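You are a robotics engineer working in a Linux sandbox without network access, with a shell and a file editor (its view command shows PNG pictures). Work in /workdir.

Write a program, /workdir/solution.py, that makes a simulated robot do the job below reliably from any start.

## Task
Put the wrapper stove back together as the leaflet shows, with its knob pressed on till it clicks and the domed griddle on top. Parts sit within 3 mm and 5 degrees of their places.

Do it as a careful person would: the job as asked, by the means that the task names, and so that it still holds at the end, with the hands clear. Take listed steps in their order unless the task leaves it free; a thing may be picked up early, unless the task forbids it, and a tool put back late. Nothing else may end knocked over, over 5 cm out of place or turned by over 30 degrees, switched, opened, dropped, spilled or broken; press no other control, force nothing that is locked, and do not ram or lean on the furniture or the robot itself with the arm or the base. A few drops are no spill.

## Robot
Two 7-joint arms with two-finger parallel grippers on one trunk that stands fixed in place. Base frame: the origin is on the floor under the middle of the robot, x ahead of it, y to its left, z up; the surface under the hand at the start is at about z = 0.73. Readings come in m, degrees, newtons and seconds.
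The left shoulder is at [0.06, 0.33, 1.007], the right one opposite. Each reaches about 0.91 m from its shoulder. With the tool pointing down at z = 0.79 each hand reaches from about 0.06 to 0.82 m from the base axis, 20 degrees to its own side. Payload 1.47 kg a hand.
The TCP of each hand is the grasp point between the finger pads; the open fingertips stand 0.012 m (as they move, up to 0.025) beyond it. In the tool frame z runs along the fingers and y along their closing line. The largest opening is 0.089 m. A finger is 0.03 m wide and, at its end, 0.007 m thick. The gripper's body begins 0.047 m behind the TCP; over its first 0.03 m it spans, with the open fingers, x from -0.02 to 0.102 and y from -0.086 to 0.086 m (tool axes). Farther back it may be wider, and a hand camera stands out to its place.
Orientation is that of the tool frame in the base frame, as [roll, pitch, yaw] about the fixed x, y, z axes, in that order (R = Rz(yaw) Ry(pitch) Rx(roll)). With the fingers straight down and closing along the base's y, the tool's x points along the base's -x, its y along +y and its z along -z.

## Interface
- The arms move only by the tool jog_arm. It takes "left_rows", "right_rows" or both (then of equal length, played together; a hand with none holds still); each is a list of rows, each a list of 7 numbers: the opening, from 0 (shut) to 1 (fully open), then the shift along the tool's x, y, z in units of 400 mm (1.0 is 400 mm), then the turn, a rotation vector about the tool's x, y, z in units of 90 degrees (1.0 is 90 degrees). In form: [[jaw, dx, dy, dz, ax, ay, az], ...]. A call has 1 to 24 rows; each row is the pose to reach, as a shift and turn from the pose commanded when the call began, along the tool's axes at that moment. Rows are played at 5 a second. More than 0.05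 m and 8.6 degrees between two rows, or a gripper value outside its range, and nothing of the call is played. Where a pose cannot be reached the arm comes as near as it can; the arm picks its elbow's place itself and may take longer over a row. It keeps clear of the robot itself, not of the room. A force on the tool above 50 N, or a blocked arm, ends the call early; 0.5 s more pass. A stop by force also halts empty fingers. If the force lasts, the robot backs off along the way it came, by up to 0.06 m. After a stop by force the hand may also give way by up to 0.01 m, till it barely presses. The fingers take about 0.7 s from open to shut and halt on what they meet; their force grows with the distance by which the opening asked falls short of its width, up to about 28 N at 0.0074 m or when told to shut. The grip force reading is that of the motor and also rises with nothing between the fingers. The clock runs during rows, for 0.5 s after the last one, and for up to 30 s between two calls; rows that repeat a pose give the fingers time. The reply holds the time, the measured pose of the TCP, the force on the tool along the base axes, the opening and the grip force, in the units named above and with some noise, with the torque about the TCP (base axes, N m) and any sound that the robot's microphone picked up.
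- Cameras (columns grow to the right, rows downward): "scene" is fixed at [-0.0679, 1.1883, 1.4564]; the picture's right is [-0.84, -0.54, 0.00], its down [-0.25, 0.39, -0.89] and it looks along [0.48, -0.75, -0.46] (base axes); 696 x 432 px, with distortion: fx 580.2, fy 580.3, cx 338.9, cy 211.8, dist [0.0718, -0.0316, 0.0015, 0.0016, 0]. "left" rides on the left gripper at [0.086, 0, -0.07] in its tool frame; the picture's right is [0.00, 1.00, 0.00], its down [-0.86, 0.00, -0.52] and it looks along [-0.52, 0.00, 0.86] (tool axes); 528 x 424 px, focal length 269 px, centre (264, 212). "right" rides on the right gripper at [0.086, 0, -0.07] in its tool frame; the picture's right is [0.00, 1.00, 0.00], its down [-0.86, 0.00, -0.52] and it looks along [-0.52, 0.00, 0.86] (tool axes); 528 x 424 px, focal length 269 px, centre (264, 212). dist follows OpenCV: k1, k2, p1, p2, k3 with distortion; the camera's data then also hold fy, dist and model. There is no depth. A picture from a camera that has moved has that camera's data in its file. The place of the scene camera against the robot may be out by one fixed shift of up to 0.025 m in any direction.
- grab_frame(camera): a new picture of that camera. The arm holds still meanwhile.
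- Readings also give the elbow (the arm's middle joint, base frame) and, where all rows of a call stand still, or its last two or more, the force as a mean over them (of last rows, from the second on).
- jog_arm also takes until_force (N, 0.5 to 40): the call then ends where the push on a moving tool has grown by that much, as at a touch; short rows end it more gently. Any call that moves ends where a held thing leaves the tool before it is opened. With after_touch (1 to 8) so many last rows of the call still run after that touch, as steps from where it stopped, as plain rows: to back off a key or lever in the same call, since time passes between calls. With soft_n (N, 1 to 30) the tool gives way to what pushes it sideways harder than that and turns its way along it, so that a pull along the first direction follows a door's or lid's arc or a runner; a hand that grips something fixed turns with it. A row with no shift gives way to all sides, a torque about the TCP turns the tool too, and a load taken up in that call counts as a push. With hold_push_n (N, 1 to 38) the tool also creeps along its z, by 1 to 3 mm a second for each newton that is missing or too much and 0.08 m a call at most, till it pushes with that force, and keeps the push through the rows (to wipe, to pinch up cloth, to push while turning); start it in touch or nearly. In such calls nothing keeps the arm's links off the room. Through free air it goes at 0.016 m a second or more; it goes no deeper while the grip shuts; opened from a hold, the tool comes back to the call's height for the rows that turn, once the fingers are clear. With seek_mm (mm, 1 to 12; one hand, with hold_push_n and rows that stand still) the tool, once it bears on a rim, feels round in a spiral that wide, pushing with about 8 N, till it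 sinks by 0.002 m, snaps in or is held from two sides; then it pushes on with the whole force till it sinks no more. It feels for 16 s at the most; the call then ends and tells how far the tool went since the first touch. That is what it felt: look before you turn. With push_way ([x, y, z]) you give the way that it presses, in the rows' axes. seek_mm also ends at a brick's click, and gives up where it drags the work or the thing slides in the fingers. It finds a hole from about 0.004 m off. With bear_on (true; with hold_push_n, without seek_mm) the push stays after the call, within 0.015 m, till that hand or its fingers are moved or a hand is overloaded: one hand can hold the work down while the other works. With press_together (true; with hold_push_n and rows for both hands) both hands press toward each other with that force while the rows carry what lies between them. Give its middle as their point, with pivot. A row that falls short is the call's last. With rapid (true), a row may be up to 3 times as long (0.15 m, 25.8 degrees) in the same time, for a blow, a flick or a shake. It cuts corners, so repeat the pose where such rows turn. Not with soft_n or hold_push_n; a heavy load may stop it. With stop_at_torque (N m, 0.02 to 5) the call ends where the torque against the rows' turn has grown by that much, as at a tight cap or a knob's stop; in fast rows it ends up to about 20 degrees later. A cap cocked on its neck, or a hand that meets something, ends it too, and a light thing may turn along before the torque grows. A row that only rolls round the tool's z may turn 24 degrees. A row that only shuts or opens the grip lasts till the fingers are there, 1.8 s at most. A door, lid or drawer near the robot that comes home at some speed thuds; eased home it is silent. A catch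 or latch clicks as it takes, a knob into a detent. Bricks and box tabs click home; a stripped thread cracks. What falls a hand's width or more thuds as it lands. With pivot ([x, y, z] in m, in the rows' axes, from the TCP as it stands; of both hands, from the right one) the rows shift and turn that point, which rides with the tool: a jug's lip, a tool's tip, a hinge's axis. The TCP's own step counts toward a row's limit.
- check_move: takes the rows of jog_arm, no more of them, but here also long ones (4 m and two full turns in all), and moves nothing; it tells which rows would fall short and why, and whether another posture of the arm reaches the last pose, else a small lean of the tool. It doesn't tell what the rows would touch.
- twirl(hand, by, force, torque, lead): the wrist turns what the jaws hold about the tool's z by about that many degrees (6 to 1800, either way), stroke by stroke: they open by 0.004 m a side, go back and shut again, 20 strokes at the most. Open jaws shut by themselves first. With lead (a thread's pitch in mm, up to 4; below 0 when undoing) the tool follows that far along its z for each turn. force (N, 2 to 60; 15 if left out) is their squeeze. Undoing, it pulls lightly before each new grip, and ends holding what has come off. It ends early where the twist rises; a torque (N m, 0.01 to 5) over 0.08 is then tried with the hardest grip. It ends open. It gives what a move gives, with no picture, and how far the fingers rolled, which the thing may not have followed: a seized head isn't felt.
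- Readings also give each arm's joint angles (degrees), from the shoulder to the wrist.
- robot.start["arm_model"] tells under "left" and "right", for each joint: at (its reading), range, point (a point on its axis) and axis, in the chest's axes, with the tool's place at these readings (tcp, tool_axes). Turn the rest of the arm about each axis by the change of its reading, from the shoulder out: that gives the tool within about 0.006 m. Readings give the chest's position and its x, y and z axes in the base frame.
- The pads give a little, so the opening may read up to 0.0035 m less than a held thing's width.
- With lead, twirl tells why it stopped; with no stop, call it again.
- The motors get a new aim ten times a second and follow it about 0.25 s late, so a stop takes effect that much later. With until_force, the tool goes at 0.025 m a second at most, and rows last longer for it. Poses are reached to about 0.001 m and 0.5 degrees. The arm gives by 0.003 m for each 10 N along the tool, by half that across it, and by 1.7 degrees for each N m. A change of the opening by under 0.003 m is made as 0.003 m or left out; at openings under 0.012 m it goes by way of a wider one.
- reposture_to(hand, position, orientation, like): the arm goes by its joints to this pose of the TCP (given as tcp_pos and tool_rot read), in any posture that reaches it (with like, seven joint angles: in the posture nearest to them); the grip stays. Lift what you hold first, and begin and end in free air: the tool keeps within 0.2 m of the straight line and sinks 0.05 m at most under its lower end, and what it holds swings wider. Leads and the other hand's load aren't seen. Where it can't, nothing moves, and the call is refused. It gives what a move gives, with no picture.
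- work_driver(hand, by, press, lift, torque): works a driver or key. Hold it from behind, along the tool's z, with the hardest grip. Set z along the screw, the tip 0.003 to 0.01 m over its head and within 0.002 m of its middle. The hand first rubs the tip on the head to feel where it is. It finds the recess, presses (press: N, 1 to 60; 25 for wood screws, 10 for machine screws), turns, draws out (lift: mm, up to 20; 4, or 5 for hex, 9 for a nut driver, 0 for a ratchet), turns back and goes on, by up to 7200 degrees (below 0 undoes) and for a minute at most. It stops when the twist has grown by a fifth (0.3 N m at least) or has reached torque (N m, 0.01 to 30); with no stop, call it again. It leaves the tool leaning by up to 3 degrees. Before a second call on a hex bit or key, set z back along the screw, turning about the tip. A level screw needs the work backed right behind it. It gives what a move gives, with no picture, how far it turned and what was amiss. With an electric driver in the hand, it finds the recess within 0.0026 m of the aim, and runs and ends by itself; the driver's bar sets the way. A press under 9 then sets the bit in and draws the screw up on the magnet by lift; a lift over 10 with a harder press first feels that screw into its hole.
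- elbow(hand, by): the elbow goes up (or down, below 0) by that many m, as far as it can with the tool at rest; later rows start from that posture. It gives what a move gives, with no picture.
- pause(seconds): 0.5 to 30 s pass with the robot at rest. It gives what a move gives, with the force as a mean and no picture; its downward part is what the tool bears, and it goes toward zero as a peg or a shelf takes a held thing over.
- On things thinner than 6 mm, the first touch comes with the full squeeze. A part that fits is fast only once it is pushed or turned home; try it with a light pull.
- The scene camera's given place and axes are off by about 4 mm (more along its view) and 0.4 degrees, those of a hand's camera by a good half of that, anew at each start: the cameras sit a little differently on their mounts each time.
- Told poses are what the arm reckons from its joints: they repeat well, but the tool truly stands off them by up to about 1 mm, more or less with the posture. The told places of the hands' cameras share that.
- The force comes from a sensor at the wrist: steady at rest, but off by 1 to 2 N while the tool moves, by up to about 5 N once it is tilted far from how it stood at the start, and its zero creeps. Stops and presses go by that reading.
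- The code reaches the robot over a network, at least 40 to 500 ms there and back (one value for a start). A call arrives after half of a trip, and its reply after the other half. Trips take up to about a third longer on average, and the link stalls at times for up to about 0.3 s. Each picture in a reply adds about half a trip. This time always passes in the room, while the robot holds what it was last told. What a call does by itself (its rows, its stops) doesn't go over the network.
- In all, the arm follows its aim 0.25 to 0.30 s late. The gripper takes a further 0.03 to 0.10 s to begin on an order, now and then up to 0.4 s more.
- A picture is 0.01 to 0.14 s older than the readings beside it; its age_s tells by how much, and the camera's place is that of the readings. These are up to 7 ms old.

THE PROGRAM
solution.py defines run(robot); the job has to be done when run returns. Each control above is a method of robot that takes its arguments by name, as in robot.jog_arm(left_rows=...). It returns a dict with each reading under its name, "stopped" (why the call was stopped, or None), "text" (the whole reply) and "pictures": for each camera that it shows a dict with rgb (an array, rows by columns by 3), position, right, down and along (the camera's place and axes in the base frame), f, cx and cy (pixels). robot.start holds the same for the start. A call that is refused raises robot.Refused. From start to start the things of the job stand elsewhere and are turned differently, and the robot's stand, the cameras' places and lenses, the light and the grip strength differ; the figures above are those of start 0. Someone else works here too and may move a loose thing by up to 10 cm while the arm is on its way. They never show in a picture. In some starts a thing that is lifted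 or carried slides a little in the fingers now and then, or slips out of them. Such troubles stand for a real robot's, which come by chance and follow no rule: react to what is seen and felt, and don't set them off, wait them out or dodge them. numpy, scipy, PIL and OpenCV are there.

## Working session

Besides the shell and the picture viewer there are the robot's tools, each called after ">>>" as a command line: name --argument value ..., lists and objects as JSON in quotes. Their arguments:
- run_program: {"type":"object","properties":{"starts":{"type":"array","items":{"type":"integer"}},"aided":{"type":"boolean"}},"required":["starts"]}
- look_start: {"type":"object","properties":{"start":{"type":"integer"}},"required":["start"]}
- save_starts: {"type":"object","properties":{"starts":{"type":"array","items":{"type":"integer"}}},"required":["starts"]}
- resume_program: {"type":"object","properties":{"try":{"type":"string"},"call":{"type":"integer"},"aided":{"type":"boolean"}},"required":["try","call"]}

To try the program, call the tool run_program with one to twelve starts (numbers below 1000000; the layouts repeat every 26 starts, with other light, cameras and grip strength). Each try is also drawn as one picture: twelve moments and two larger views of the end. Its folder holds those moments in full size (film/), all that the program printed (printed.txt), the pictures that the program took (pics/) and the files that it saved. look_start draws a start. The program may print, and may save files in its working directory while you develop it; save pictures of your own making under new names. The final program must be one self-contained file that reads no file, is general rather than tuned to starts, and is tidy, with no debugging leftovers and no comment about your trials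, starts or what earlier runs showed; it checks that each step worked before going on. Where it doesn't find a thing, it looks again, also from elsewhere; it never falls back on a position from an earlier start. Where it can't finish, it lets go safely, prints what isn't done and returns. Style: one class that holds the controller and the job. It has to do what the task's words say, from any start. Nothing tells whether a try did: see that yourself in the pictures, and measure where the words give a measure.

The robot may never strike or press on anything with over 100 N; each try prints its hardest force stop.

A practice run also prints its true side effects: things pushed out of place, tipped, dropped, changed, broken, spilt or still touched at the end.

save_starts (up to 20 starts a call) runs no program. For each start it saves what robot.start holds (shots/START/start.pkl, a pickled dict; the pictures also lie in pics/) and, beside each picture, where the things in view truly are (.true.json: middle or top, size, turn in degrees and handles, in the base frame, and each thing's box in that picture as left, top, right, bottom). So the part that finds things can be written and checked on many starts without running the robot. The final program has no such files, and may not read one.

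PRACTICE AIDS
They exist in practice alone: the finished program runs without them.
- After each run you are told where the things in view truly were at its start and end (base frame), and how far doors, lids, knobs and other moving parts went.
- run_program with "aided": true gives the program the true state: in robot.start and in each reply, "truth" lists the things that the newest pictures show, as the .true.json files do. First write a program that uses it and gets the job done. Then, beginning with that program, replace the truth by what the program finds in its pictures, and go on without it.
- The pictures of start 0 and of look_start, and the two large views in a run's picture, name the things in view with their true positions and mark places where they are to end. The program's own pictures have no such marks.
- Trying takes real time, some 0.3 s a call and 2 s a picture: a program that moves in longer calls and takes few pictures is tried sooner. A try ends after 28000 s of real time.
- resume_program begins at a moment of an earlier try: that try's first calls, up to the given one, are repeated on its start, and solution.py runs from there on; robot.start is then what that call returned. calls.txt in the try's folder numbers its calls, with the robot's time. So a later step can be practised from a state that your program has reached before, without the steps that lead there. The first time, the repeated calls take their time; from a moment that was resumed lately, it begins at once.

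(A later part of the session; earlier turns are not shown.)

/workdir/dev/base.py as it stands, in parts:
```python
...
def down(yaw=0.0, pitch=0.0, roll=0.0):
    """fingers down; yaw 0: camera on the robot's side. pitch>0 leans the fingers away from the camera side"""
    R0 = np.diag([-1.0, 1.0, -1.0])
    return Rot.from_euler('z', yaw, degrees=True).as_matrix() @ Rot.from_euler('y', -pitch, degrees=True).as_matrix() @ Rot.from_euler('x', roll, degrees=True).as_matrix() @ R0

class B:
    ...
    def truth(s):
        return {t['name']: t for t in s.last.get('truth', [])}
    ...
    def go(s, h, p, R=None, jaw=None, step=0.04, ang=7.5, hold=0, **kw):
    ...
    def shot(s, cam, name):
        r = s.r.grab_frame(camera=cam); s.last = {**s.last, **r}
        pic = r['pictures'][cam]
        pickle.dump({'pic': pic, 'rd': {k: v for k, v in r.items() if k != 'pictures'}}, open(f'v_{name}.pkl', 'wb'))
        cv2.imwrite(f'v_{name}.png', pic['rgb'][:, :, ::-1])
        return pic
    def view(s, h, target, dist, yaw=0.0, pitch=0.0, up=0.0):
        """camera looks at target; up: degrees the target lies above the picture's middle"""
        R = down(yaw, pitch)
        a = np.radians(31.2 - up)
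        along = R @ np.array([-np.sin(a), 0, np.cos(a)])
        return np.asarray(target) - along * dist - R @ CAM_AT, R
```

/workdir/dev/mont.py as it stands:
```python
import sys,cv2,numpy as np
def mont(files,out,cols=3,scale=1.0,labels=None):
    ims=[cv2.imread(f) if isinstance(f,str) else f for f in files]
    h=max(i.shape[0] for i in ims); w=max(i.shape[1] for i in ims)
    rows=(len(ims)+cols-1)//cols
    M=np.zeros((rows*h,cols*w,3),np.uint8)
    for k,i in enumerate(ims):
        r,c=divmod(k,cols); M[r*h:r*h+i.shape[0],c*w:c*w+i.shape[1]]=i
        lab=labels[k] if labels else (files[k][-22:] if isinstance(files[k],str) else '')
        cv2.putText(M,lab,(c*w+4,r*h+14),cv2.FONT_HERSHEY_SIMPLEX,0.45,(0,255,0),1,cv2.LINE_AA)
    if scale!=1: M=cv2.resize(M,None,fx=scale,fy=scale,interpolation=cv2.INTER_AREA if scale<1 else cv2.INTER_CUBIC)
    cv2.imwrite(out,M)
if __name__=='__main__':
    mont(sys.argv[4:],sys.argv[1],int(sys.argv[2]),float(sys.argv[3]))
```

>>> run_program --starts '[0]' --aided true

```text
start 0: the program ran to its end; ended at 16 s after 13 calls; force stops 0; side effects: none; picture: runs/004_start0/film.png
truly, at the start (base frame, m): drip dish middle [0.505, 0.244, 0.746], turned -90.0 degrees; burner head middle [0.61, -0.163, 0.761], turned 111.0 degrees; brass flame ring middle [0.441, -0.079, 0.743], turned -159.0 degrees; burner cap middle [0.508, -0.328, 0.746], turned 96.0 degrees; red wind guard middle [0.453, 0.464, 0.754], turned -112.0 degrees; pan support middle [0.748, 0.416, 0.777], turned -174.0 degrees; domed wrapper griddle middle [0.696, -0.371, 0.753], turned -173.0 degrees; gas knob middle [0.464, 0.095, 0.748], turned -29.0 degrees; stove body middle [0.628, 0.037, 0.788], turned -90.0 degrees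; white prep board middle [0.595, 0.037, 0.734], turned -90.0 degrees
truly, at the end (base frame, m): drip dish middle [0.505, 0.244, 0.746], turned -90.0 degrees; burner head middle [0.61, -0.163, 0.761], turned 111.0 degrees; brass flame ring middle [0.441, -0.079, 0.743], turned -159.0 degrees; burner cap middle [0.508, -0.328, 0.746], turned 96.0 degrees; red wind guard middle [0.453, 0.464, 0.754], turned -112.0 degrees; pan support middle [0.748, 0.416, 0.777], turned -174.0 degrees; domed wrapper griddle middle [0.696, -0.371, 0.753], turned -173.0 degrees; gas knob middle [0.464, 0.095, 0.748], turned -29.0 degrees; stove body middle [0.628, 0.037, 0.788], turned -90.0 degrees; white prep board middle [0.595, 0.037, 0.734], turned -90.0 degrees
ees)
right_tcp_pos: [0.3997, -0.35, 1.0799]
right_tool_rot: [-179.9, -0.2, -179.9]
right_contact_force: [-0.2, -0.6, 0.3]
right_moment: [0.09, -0.03, 0.0]
right_grip_width: 0.089
right_grip_force: 0.0
right_joint angles: [36.2, -31.7, -29.2, 123.2, -14.9, 85.5, -168.1]
right_elbow: [-0.0181, -0.4181, 1.2801]
left joints allow a turn about the tool's z of: [10.0, -340.0]
chest position: [0.0001, 0.0, 1.007]
chest axes: [[1.0, 0.0, 0.0], [0.0, 1.0, 0.0], [0.0, 0.0, 1.0]]
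[0.86888743 0.127      0.96133921]
STOP left None [0.7655 0.068  1.0808] [0.86888743 0.127      0.96133921]
t: 10.3
left_tcp_pos: [0.7655, 0.068, 1.0808]
left_tool_rot: [-179.9, 24.1, 180.0]
left_contact_force: [-0.1, -0.8, 0.3]
left_moment: [0.11, 0.01, 0.05]
left_grip_width: 0.089
left_grip_force: 0.0
left_joint angles: [31.7, 53.7, -31.7, 29.1, 18.7, 77.5, -163.3]
left_elbow: [0.2978, 0.2151, 1.1438]
left hand out of reach, approached as far as the arm can: row 1 (row 1: the arm is stretched; short by 0.032 m and 3.0 degrees)
right_tcp_pos: [0.3997, -0.35, 1.0799]
right_tool_rot: [-179.9, -0.2, -179.9]
right_contact_force: [-0.1, -0.4, 0.3]
right_moment: [0.06, -0.01, 0.0]
right_grip_width: 0.089
right_grip_force: 0.0
right_joint angles: [36.2, -31.7, -29.2, 123.2, -14.9, 85.5, -168.1]
right_elbow: [-0.0181, -0.4181, 1.2801]
left joints allow a turn about the tool's z of: [10.0, -340.0]
chest position: [-0.0, 0.0, 1.007]
chest axes: [[1.0, 0.0, 0.0001], [0.0, 1.0, 0.0001], [-0.0001, -0.0001, 1.0]]
[ 0.86888743 -0.053       0.96133921]
STOP left None [0.7661 0.0678 1.0801] [ 0.86888743 -0.053       0.96133921]
t: 12.0
left_tcp_pos: [0.7661, 0.0678, 1.0801]
left_tool_rot: [-180.0, 24.0, 180.0]
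left_contact_force: [0.1, -0.3, -0.1]
left_moment: [0.04, 0.01, 0.01]
left_grip_width: 0.089
left_grip_force: 0.1
left_joint angles: [30.4, 55.6, -31.4, 25.2, 19.0, 79.3, -162.8]
left_elbow: [0.3039, 0.2181, 1.1361]
left hand out of reach, approached as far as the arm can: row 1 (row 1: the arm is stretched; short by 0.039 m and 3.0 degrees)
right_tcp_pos: [0.3997, -0.35, 1.0799]
right_tool_rot: [-179.9, -0.2, -179.9]
right_contact_force: [-0.3, 0.0, 0.2]
right_moment: [0.01, -0.05, 0.0]
right_grip_width: 0.089
right_grip_force: 0.1
right_joint angles: [36.2, -31.7, -29.2, 123.2, -14.9, 85.5, -168.1]
right_elbow: [-0.0181, -0.4181, 1.2801]
left joints allow a turn about the tool's z of: [10.0, -340.0]
chest position: [0.0001, 0.0, 1.007]
chest axes: [[1.0, 0.0, 0.0], [0.0, 1.0, 0.0], [0.0, 0.0, 1.0]]
```

```bash
cd /workdir; ls runs/004_start0 runs/004_start0/*/; grep -E "^\[|STOP" runs/004_start0/printed.txt; cat runs/004_start0/calls.txt | cut -c1-200
```

```text
runs/004_start0:
calls.txt
film
film.png
pics
printed.txt
solution.py
v_leaf0.pkl
v_leaf0.png
v_leaf1.pkl
v_leaf1.png
v_leaf2.pkl
v_leaf2.png
v_leaf3.pkl
v_leaf3.png
v_leaf4.pkl
v_leaf4.png
v_scene.pkl
v_scene.png

runs/004_start0/film/:
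00_0s.png
01_0s.png
02_5s.png
03_5s.png
04_10s.png
05_10s.png
06_16s.png
07_16s.png
08_16s.png
09_16s.png
10_16s.png
11_16s.png

runs/004_start0/pics/:
000_left.json
000_left.png
000_right.json
000_right.png
000_scene.json
000_scene.png
004_left.json
004_left.png
006_left.json
006_left.png
008_left.json
008_left.png
011_left.json
011_left.png
013_left.json
013_left.png
016_scene.json
016_scene.png
[0.76815823 0.037      1.10120055]
STOP left None [0.7462 0.047  1.0947] [0.76815823 0.037      1.10120055]
[0.82744028 0.127      1.0534832 ]
STOP left None [0.7648 0.0683 1.0837] [0.82744028 0.127      1.0534832 ]
[ 0.82744028 -0.053       1.0534832 ]
STOP left None [0.7654 0.0674 1.0841] [ 0.82744028 -0.053       1.0534832 ]
[0.86888743 0.127      0.96133921]
STOP left None [0.7655 0.068  1.0808] [0.86888743 0.127      0.96133921]
[ 0.86888743 -0.053       0.96133921]
STOP left None [0.7661 0.0678 1.0801] [ 0.86888743 -0.053       0.96133921]
1 2.1 s jog_arm
2 5.3 s jog_arm
3 5.6 s grab_frame
4 7.0 s jog_arm
5 7.4 s grab_frame
6 8.7 s jog_arm
7 9.0 s grab_frame
8 10.3 s jog_arm
9 10.7 s grab_frame
10 12.0 s jog_arm
11 12.4 s grab_frame
12 15.9 s jog_arm
13 16.2 s grab_frame
```

View /workdir/runs/004_start0/film.png

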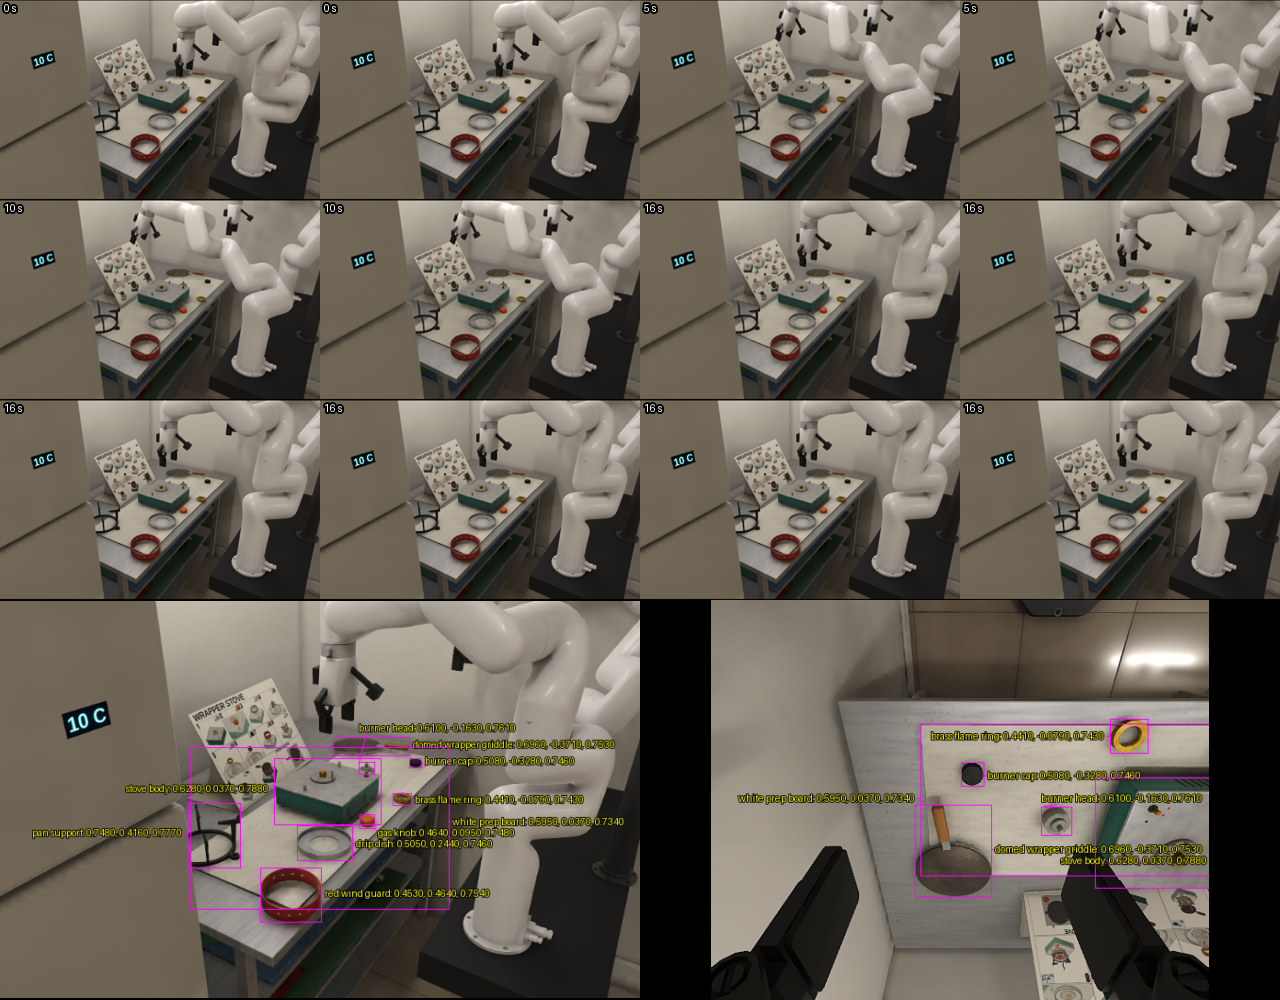

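```bash
cd /workdir; python3 -c "
import cv2
i=cv2.imread('runs/004_start0/v_leaf1.png'); i=cv2.rotate(i,cv2.ROTATE_180); cv2.imwrite('/tmp/a.png',cv2.resize(i,None,fx=3,fy=3,interpolation=cv2.INTER_CUBIC))"
```

```text
(no output)
```

View /tmp/a.png

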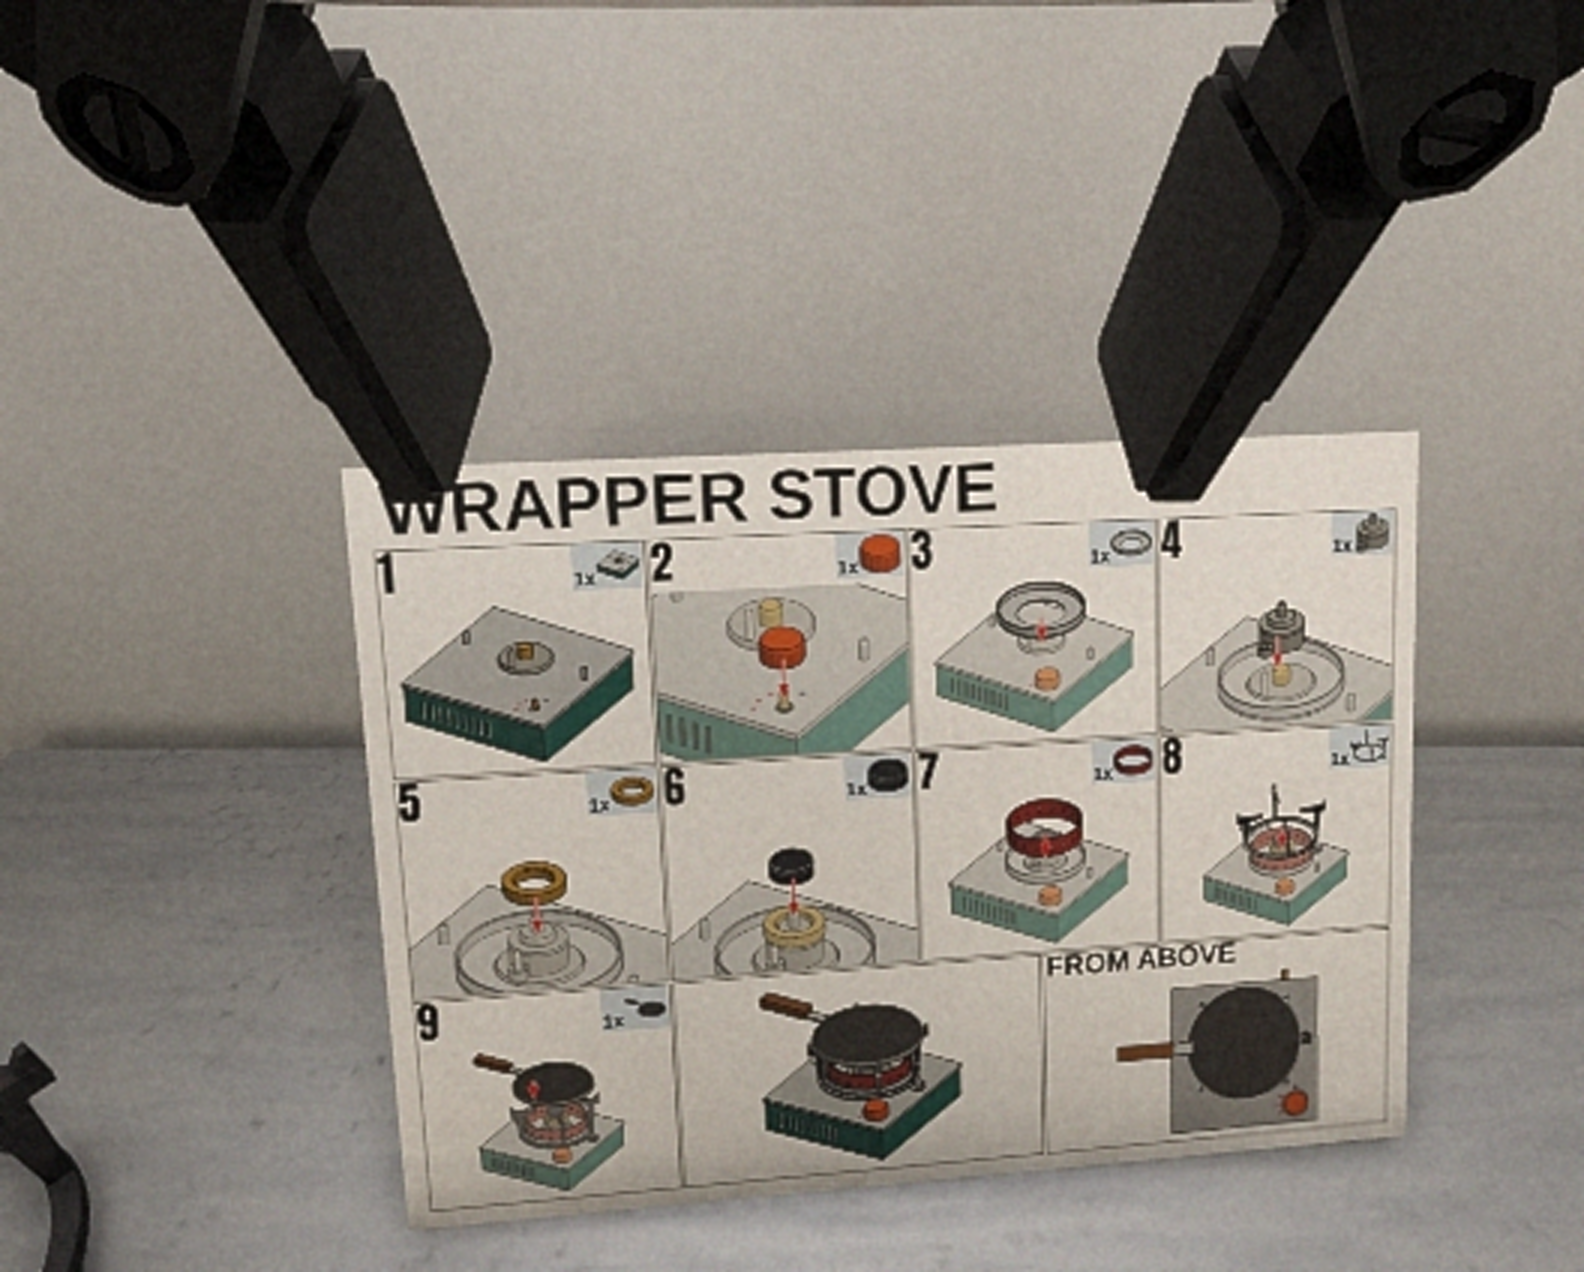

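```bash
cd /workdir; cat > dev/x2.py <<'E'
def run(robot):
    b = B(robot)
    T = b.truth()
    st = np.array(T['stove body']['centre'])
    def tour(h, name, c, views, zmin):
        for k, (d, yaw, pitch, up) in enumerate(views):
            p, R = b.view(h, c, d, yaw, pitch, up)
            if p[2] < zmin:
                print('raise', name, k, p[2], zmin)
                a = np.radians(31.2 - up); al = R @ np.array([-np.sin(a), 0, np.cos(a)])
                p = p + al * (zmin - p[2]) / al[2]
            b.go(h, p, R)
            b.shot(h, f'{name}{k}')
    b.go('left', [0.45, 0.4, 1.05], down(0))
    b.go('right', [0.45, -0.1, 1.0], down(0))
    tour('right', 'stove', [st[0] + 0.0, st[1], 0.81], [(0.25, 0, -15, 10), (0.25, 90, -15, 10), (0.25, 45, 0, 10)], 0.9)
    tour('right', 'burner', [st[0] + 0.022, st[1], 0.82], [(0.12, 0, -20, 10), (0.13, 0, 15, 5), (0.13, 45, 15, 5), (0.13, 90, 15, 5), (0.12, 90, -10, 10)], 0.865)
    tour('right', 'spindle', [st[0] - 0.08, st[1] - 0.075, 0.815], [(0.10, 90, -10, 15), (0.10, 90, 20, 15), (0.10, 45, 20, 15), (0.10, 0, 20, 15), (0.10, 0, -15, 15)], 0.845)
    b.go('right', b.cmd['right'][0] + [0, 0, 0.08])
    for n, nm in (('gas knob', 'knob'), ('burner cap', 'cap')):
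        c = T[n]['centre']
        tour('right', nm, c, [(0.14, 0, -15, 15), (0.11, 0, 20, 10), (0.11, 80, 20, 10)], 0.785)
        b.go('right', b.cmd['right'][0] + [0, 0, 0.12])
    b.go('right', [0.55, -0.2, 0.95], down(0))
    for n, nm in (('brass flame ring', 'ring'), ('burner head', 'head')):
        c = T[n]['centre']
        tour('right', nm, c, [(0.14, 0, -15, 15), (0.13, 0, 15, 10), (0.13, 45, 15, 10), (0.13, 80, 15, 10)], 0.84)
        b.go('right', b.cmd['right'][0] + [0, 0, 0.08])
    c = T['domed wrapper griddle']['centre']
    tour('right', 'grid', c, [(0.25, 0, -15, 10), (0.2, 0, 15, 5), (0.2, 45, 25, 5), (0.2, 90, 25, 5), (0.25, 90, -15, 10)], 0.82)
    b.go('right', [0.45, -0.35, 1.0], down(0))
    for n, nm in (('drip dish', 'dish'), ('red wind guard', 'guard'), ('pan support', 'sup')):
        c = T[n]['centre']
        tour('left', nm, c, [(0.2, 0, -20, 10), (0.17, 0, 20, 5), (0.17, 45, 20, 5), (0.2, 90, -10, 10)], 0.86)
        b.go('left', b.cmd['left'][0] + [0, 0, 0.05])
E
cat dev/base.py dev/x2.py > solution.py
```

```text
(no output)
```

>>> run_program --starts '[3]' --aided true

```text
start 3: the program ran to its end; ended at 122 s after 100 calls; force stops 0; side effects: none; picture: runs/005_start3/film.png
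truly, at the start (base frame, m): drip dish middle [0.505, 0.244, 0.746], turned -90.0 degrees; burner head middle [0.73, -0.169, 0.761], turned 179.0 degrees; brass flame ring middle [0.615, -0.148, 0.743], turned -90.0 degrees; burner cap middle [0.418, -0.143, 0.744], turned 82.0 degrees; red wind guard middle [0.497, 0.409, 0.756], turned -90.0 degrees; pan support middle [0.675, 0.367, 0.777], turned -90.0 degrees; domed wrapper griddle middle [0.685, -0.346, 0.752], turned 14.0 degrees; gas knob middle [0.43, -0.025, 0.748], turned 116.0 degrees; stove body middle [0.628, 0.037, 0.788], turned -90.0 degrees; white prep board middle [0.595, 0.037, 0.734], turned -90.0 degrees
truly, at the end (base frame, m): drip dish middle [0.505, 0.244, 0.746], turned -90.0 degrees; burner head middle [0.73, -0.169, 0.761], turned 179.0 degrees; brass flame ring middle [0.615, -0.148, 0.743], turned -90.0 degrees; burner cap middle [0.418, -0.143, 0.744], turned 82.0 degrees; red wind guard middle [0.497, 0.409, 0.756], turned -90.0 degrees; pan support middle [0.675, 0.367, 0.777], turned -90.0 degrees; domed wrapper griddle middle [0.685, -0.346, 0.752], turned 14.0 degrees; gas knob middle [0.43, -0.025, 0.748], turned 116.0 degrees; stove body middle [0.627, 0.035, 0.788], turned -91.0 degrees; white prep board middle [0.595, 0.037, 0.734], turned -90.0 degrees; stove leaflet middle [0.89, 0.079, 0.863], turned -90.0 degrees
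 (upper arm on something outside); the commanded pose is now the measured one [ 0.5008 -0.1286  0.9321] [ 0.55 -0.2   0.95]
raise ring 0 0.7930960499674268 0.84
raise ring 1 0.8025484706172762 0.84
STOP right stopped in row 4 (right hand): the arm was blocked (upper arm on something outside); the commanded pose is now the measured one [ 0.6135 -0.1472  0.8395] [ 0.61199784 -0.148       0.84      ]
raise ring 2 0.8025484706172762 0.84
STOP right stopped in row 3 (right hand): the arm was blocked (upper arm on something outside); the commanded pose is now the measured one [ 0.6095 -0.1259  0.8393] [ 0.61287715 -0.15012285  0.84      ]
raise ring 3 0.8025484706172762 0.84
STOP right stopped in row 4 (right hand): the arm was blocked (upper arm on something outside); the commanded pose is now the measured one [ 0.6091 -0.1134  0.8409] [ 0.61447868 -0.15095655  0.84      ]
raise head 0 0.8110960499674268 0.84
STOP right None [ 0.726  -0.1487  0.869 ] [ 0.7914149 -0.169      0.84     ]
raise head 1 0.8205484706172762 0.84
raise head 2 0.8205484706172762 0.84
raise head 3 0.8205484706172762 0.84
STOP right None [ 0.7378 -0.1642  0.8686] [ 0.73176632 -0.15898268  0.92      ]
STOP right None [ 0.7237 -0.3112  0.9038] [ 0.72295245 -0.346       0.9106645 ]
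STOP right stopped in row 3 (right hand): the arm was blocked (forearm on something outside); the commanded pose is now the measured one [ 0.7024 -0.316   0.8867] [ 0.65444906 -0.346       0.85712661]
STOP right stopped in row 2 (right hand): the arm was blocked (forearm on something outside); the commanded pose is now the measured one [ 0.7007 -0.3115  0.8858] [ 0.65081715 -0.38018285  0.85022439]
STOP right stopped in row 3 (right hand): the arm was blocked (forearm on something outside); the commanded pose is now the measured one [ 0.6995 -0.2891  0.8858] [ 0.685      -0.39434184  0.85022439]
STOP right None [ 0.6958 -0.2933  0.8918] [ 0.685      -0.30804755  0.9106645 ]
STOP right stopped in row 3 (right hand): the arm was blocked (forearm on something outside); the commanded pose is now the measured one [ 0.6688 -0.2966  0.9015] [ 0.45 -0.35  1.  ]
raise dish 0 0.850763920913948 0.86
raise dish 1 0.8272995884289631 0.86
raise dish 2 0.8272995884289631 0.86
raise dish 3 0.8583207450796277 0.86
raise guard 1 0.8372995884289631 0.86
raise guard 2 0.8372995884289631 0.86
STOP left None [0.6853 0.3796 0.8871] [0.72768367 0.367      0.88176392]
raise sup 1 0.8582995884289631 0.86
raise sup 2 0.8582995884289631 0.86
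```

```bash
cd /workdir; head -30 runs/005_start3/printed.txt | cut -c1-250; python3 - <<'E'
import pickle,glob,os
fs=glob.glob('runs/005_start3/v_*.pkl')
D=[(pickle.load(open(f,'rb'))['rd'],os.path.basename(f)) for f in fs]
D.sort(key=lambda d:d[0]['t'])
for r,f in D:
    h='left' if any(k in f for k in('dish','guard','sup')) else 'right'
    print(f,r['t'],r[h+'_tcp_pos'],r[h+'_tool_rot'],r[h+'_joint angles'],r[h+'_elbow'],r[h+'_contact_force'])
E
```

```text
STOP right None [0.6101 0.002  0.9754] [0.66595245 0.037      0.9686645 ]
STOP right None [0.6098 0.0022 0.9762] [0.628      0.07495245 0.9686645 ]
raise burner 0 0.8447814662359603 0.865
STOP right None [0.634  0.0345 0.9579] [0.70393555 0.037      0.865     ]
STOP right None [0.6587 0.0474 0.8718] [0.65       0.05255732 0.87245757]
raise burner 4 0.8538443326516924 0.865
STOP right None [0.6586 0.0477 0.8718] [0.65       0.08402109 0.865     ]
raise spindle 0 0.8305448104070209 0.845
STOP right None [0.6586 0.0478 0.8718] [0.548      0.02216782 0.845     ]
STOP right None [0.6566 0.0472 0.871 ] [0.548      0.00769441 0.85933128]
raise spindle 4 0.825104822628433 0.845
STOP right None [ 0.5073 -0.0287  0.8175] [ 0.49202035 -0.025       0.79809605]
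STOP right None [ 0.4527 -0.0278  0.7879] [ 0.46229913 -0.025       0.79440089]
STOP right stopped in row 3 (right hand): the held thing left the tool; the commanded pose is now the measured one [ 0.4421 -0.0156  0.7779] [0.43560869 0.00680844 0.79440089]
STOP right stopped in row 5 (right hand): the arm was blocked (upper arm on something outside); the commanded pose is now the measured one [ 0.4731 -0.1157  0.8022] [ 0.48002035 -0.143       0.79409605]
STOP right stopped in row 3 (right hand): the arm was blocked (upper arm on something outside); the commanded pose is now the measured one [ 0.4699 -0.1167  0.7999] [ 0.45029913 -0.143       0.79040089]
STOP right stopped in row 3 (right hand): the arm was blocked (upper arm on something outside); the commanded pose is now the measured one [ 0.4627 -0.097   0.7973] [ 0.42360869 -0.11119156  0.79040089]
STOP right stopped in row 4 (right hand): the arm was blocked (upper arm on something outside); the commanded pose is now the measured one [ 0.5008 -0.1286  0.9321] [ 0.55 -0.2   0.95]
raise ring 0 0.7930960499674268 0.84
raise ring 1 0.8025484706172762 0.84
STOP right stopped in row 4 (right hand): the arm was blocked (upper arm on something outside); the commanded pose is now the measured one [ 0.6135 -0.1472  0.8395] [ 0.61199784 -0.148       0.84      ]
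raise ring 2 0.8025484706172762 0.84
STOP right stopped in row 3 (right hand): the arm was blocked (upper arm on something outside); the commanded pose is now the measured one [ 0.6095 -0.1259  0.8393] [ 0.61287715 -0.15012285  0.84      ]
raise ring 3 0.8025484706172762 0.84
STOP right stopped in row 4 (right hand): the arm was blocked (upper arm on something outside); the commanded pose is now the measured one [ 0.6091 -0.1134  0.8409] [ 0.61447868 -0.15095655  0.84      ]
raise head 0 0.8110960499674268 0.84
STOP right None [ 0.726  -0.1487  0.869 ] [ 0.7914149 -0.169      0.84     ]
raise head 1 0.8205484706172762 0.84
raise head 2 0.8205484706172762 0.84
raise head 3 0.8205484706172762 0.84Traceback (most recent call last):
  File "<stdin>", line 4, in <module>
  File "<stdin>", line 4, in <lambda>
KeyError: 't'
```

View /workdir/runs/005_start3/film.png

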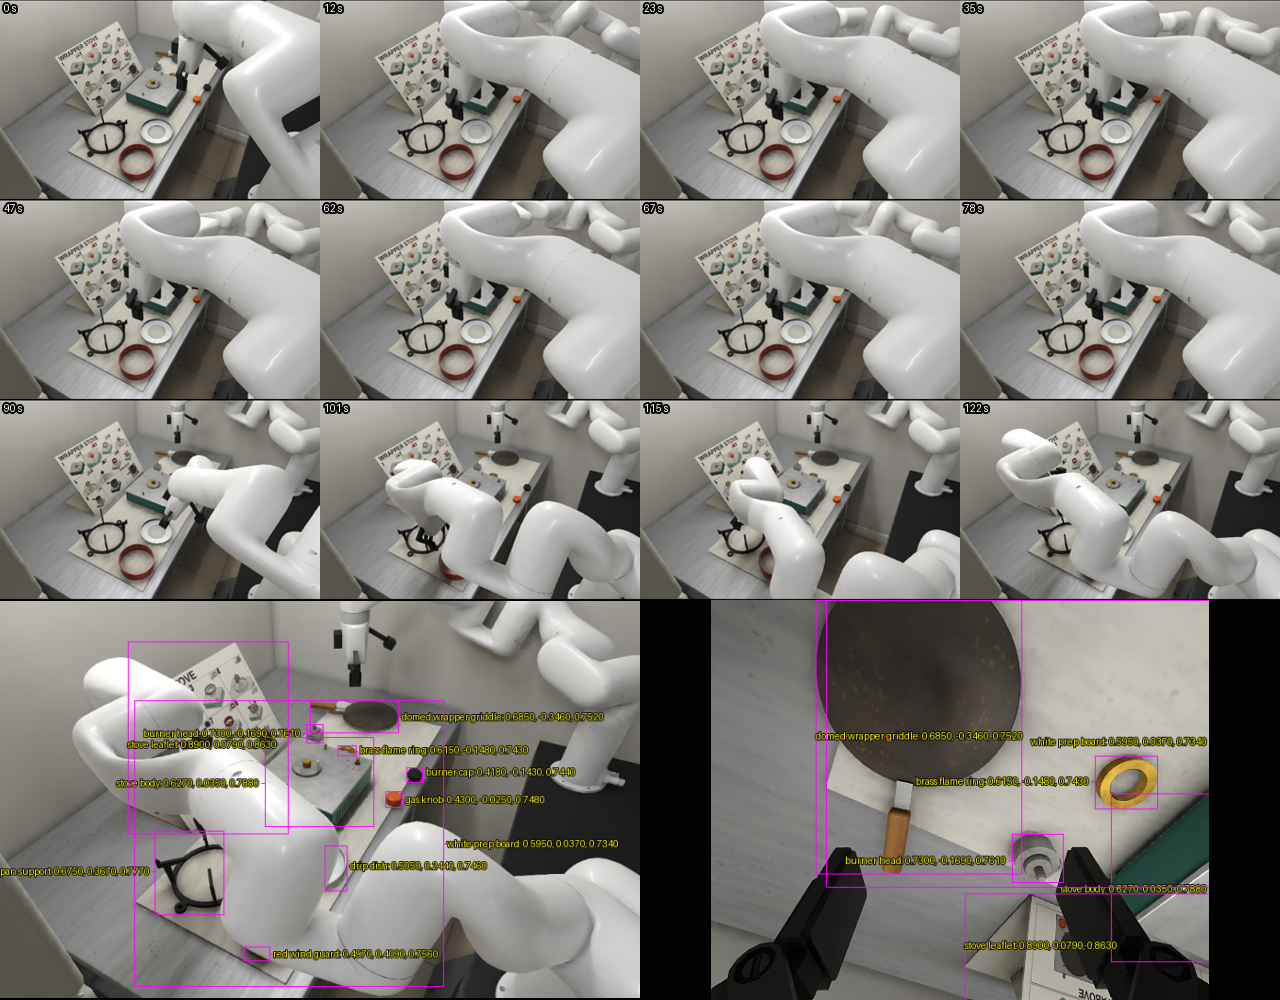

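```bash
cd /workdir; python3 - <<'E'
import pickle
d=pickle.load(open('runs/005_start3/v_stove0.pkl','rb'))
print({k:(v if k!='truth' else len(v)) for k,v in d['rd'].items()})
print({k:v for k,v in d['pic'].items() if k!='rgb'})
E
R=runs/005_start3; python3 dev/mont.py /tmp/a.png 3 1.2 $R/v_stove2.png $R/v_burner{0,1,2,3}.png $R/v_spindle{2,3,4}.png $R/v_knob0.png;  python3 dev/mont.py /tmp/b.png 3 1.2 $R/v_cap1.png $R/v_ring{1,3}.png $R/v_head{0,1,2,3}.png $R/v_grid{0,1}.png; python3 dev/mont.py /tmp/c.png 3 1.2 $R/v_dish{0,1,2}.png $R/v_guard{0,1}.png $R/v_sup{0,1,2,3}.png
```

```text
{'stopped': None, 'text': 'taken', 'taken': '', 'truth': 11}
{'position': array([0.5394, 0.003 , 1.061 ]), 'right': array([-0.0025,  1.    , -0.0017]), 'down': array([0.9392, 0.003 , 0.3433]), 'along': array([ 3.433e-01, -7.000e-04, -9.392e-01]), 'f': 269.0, 'cx': 264.0, 'cy': 212.0, 'age_s': 0.033}
```

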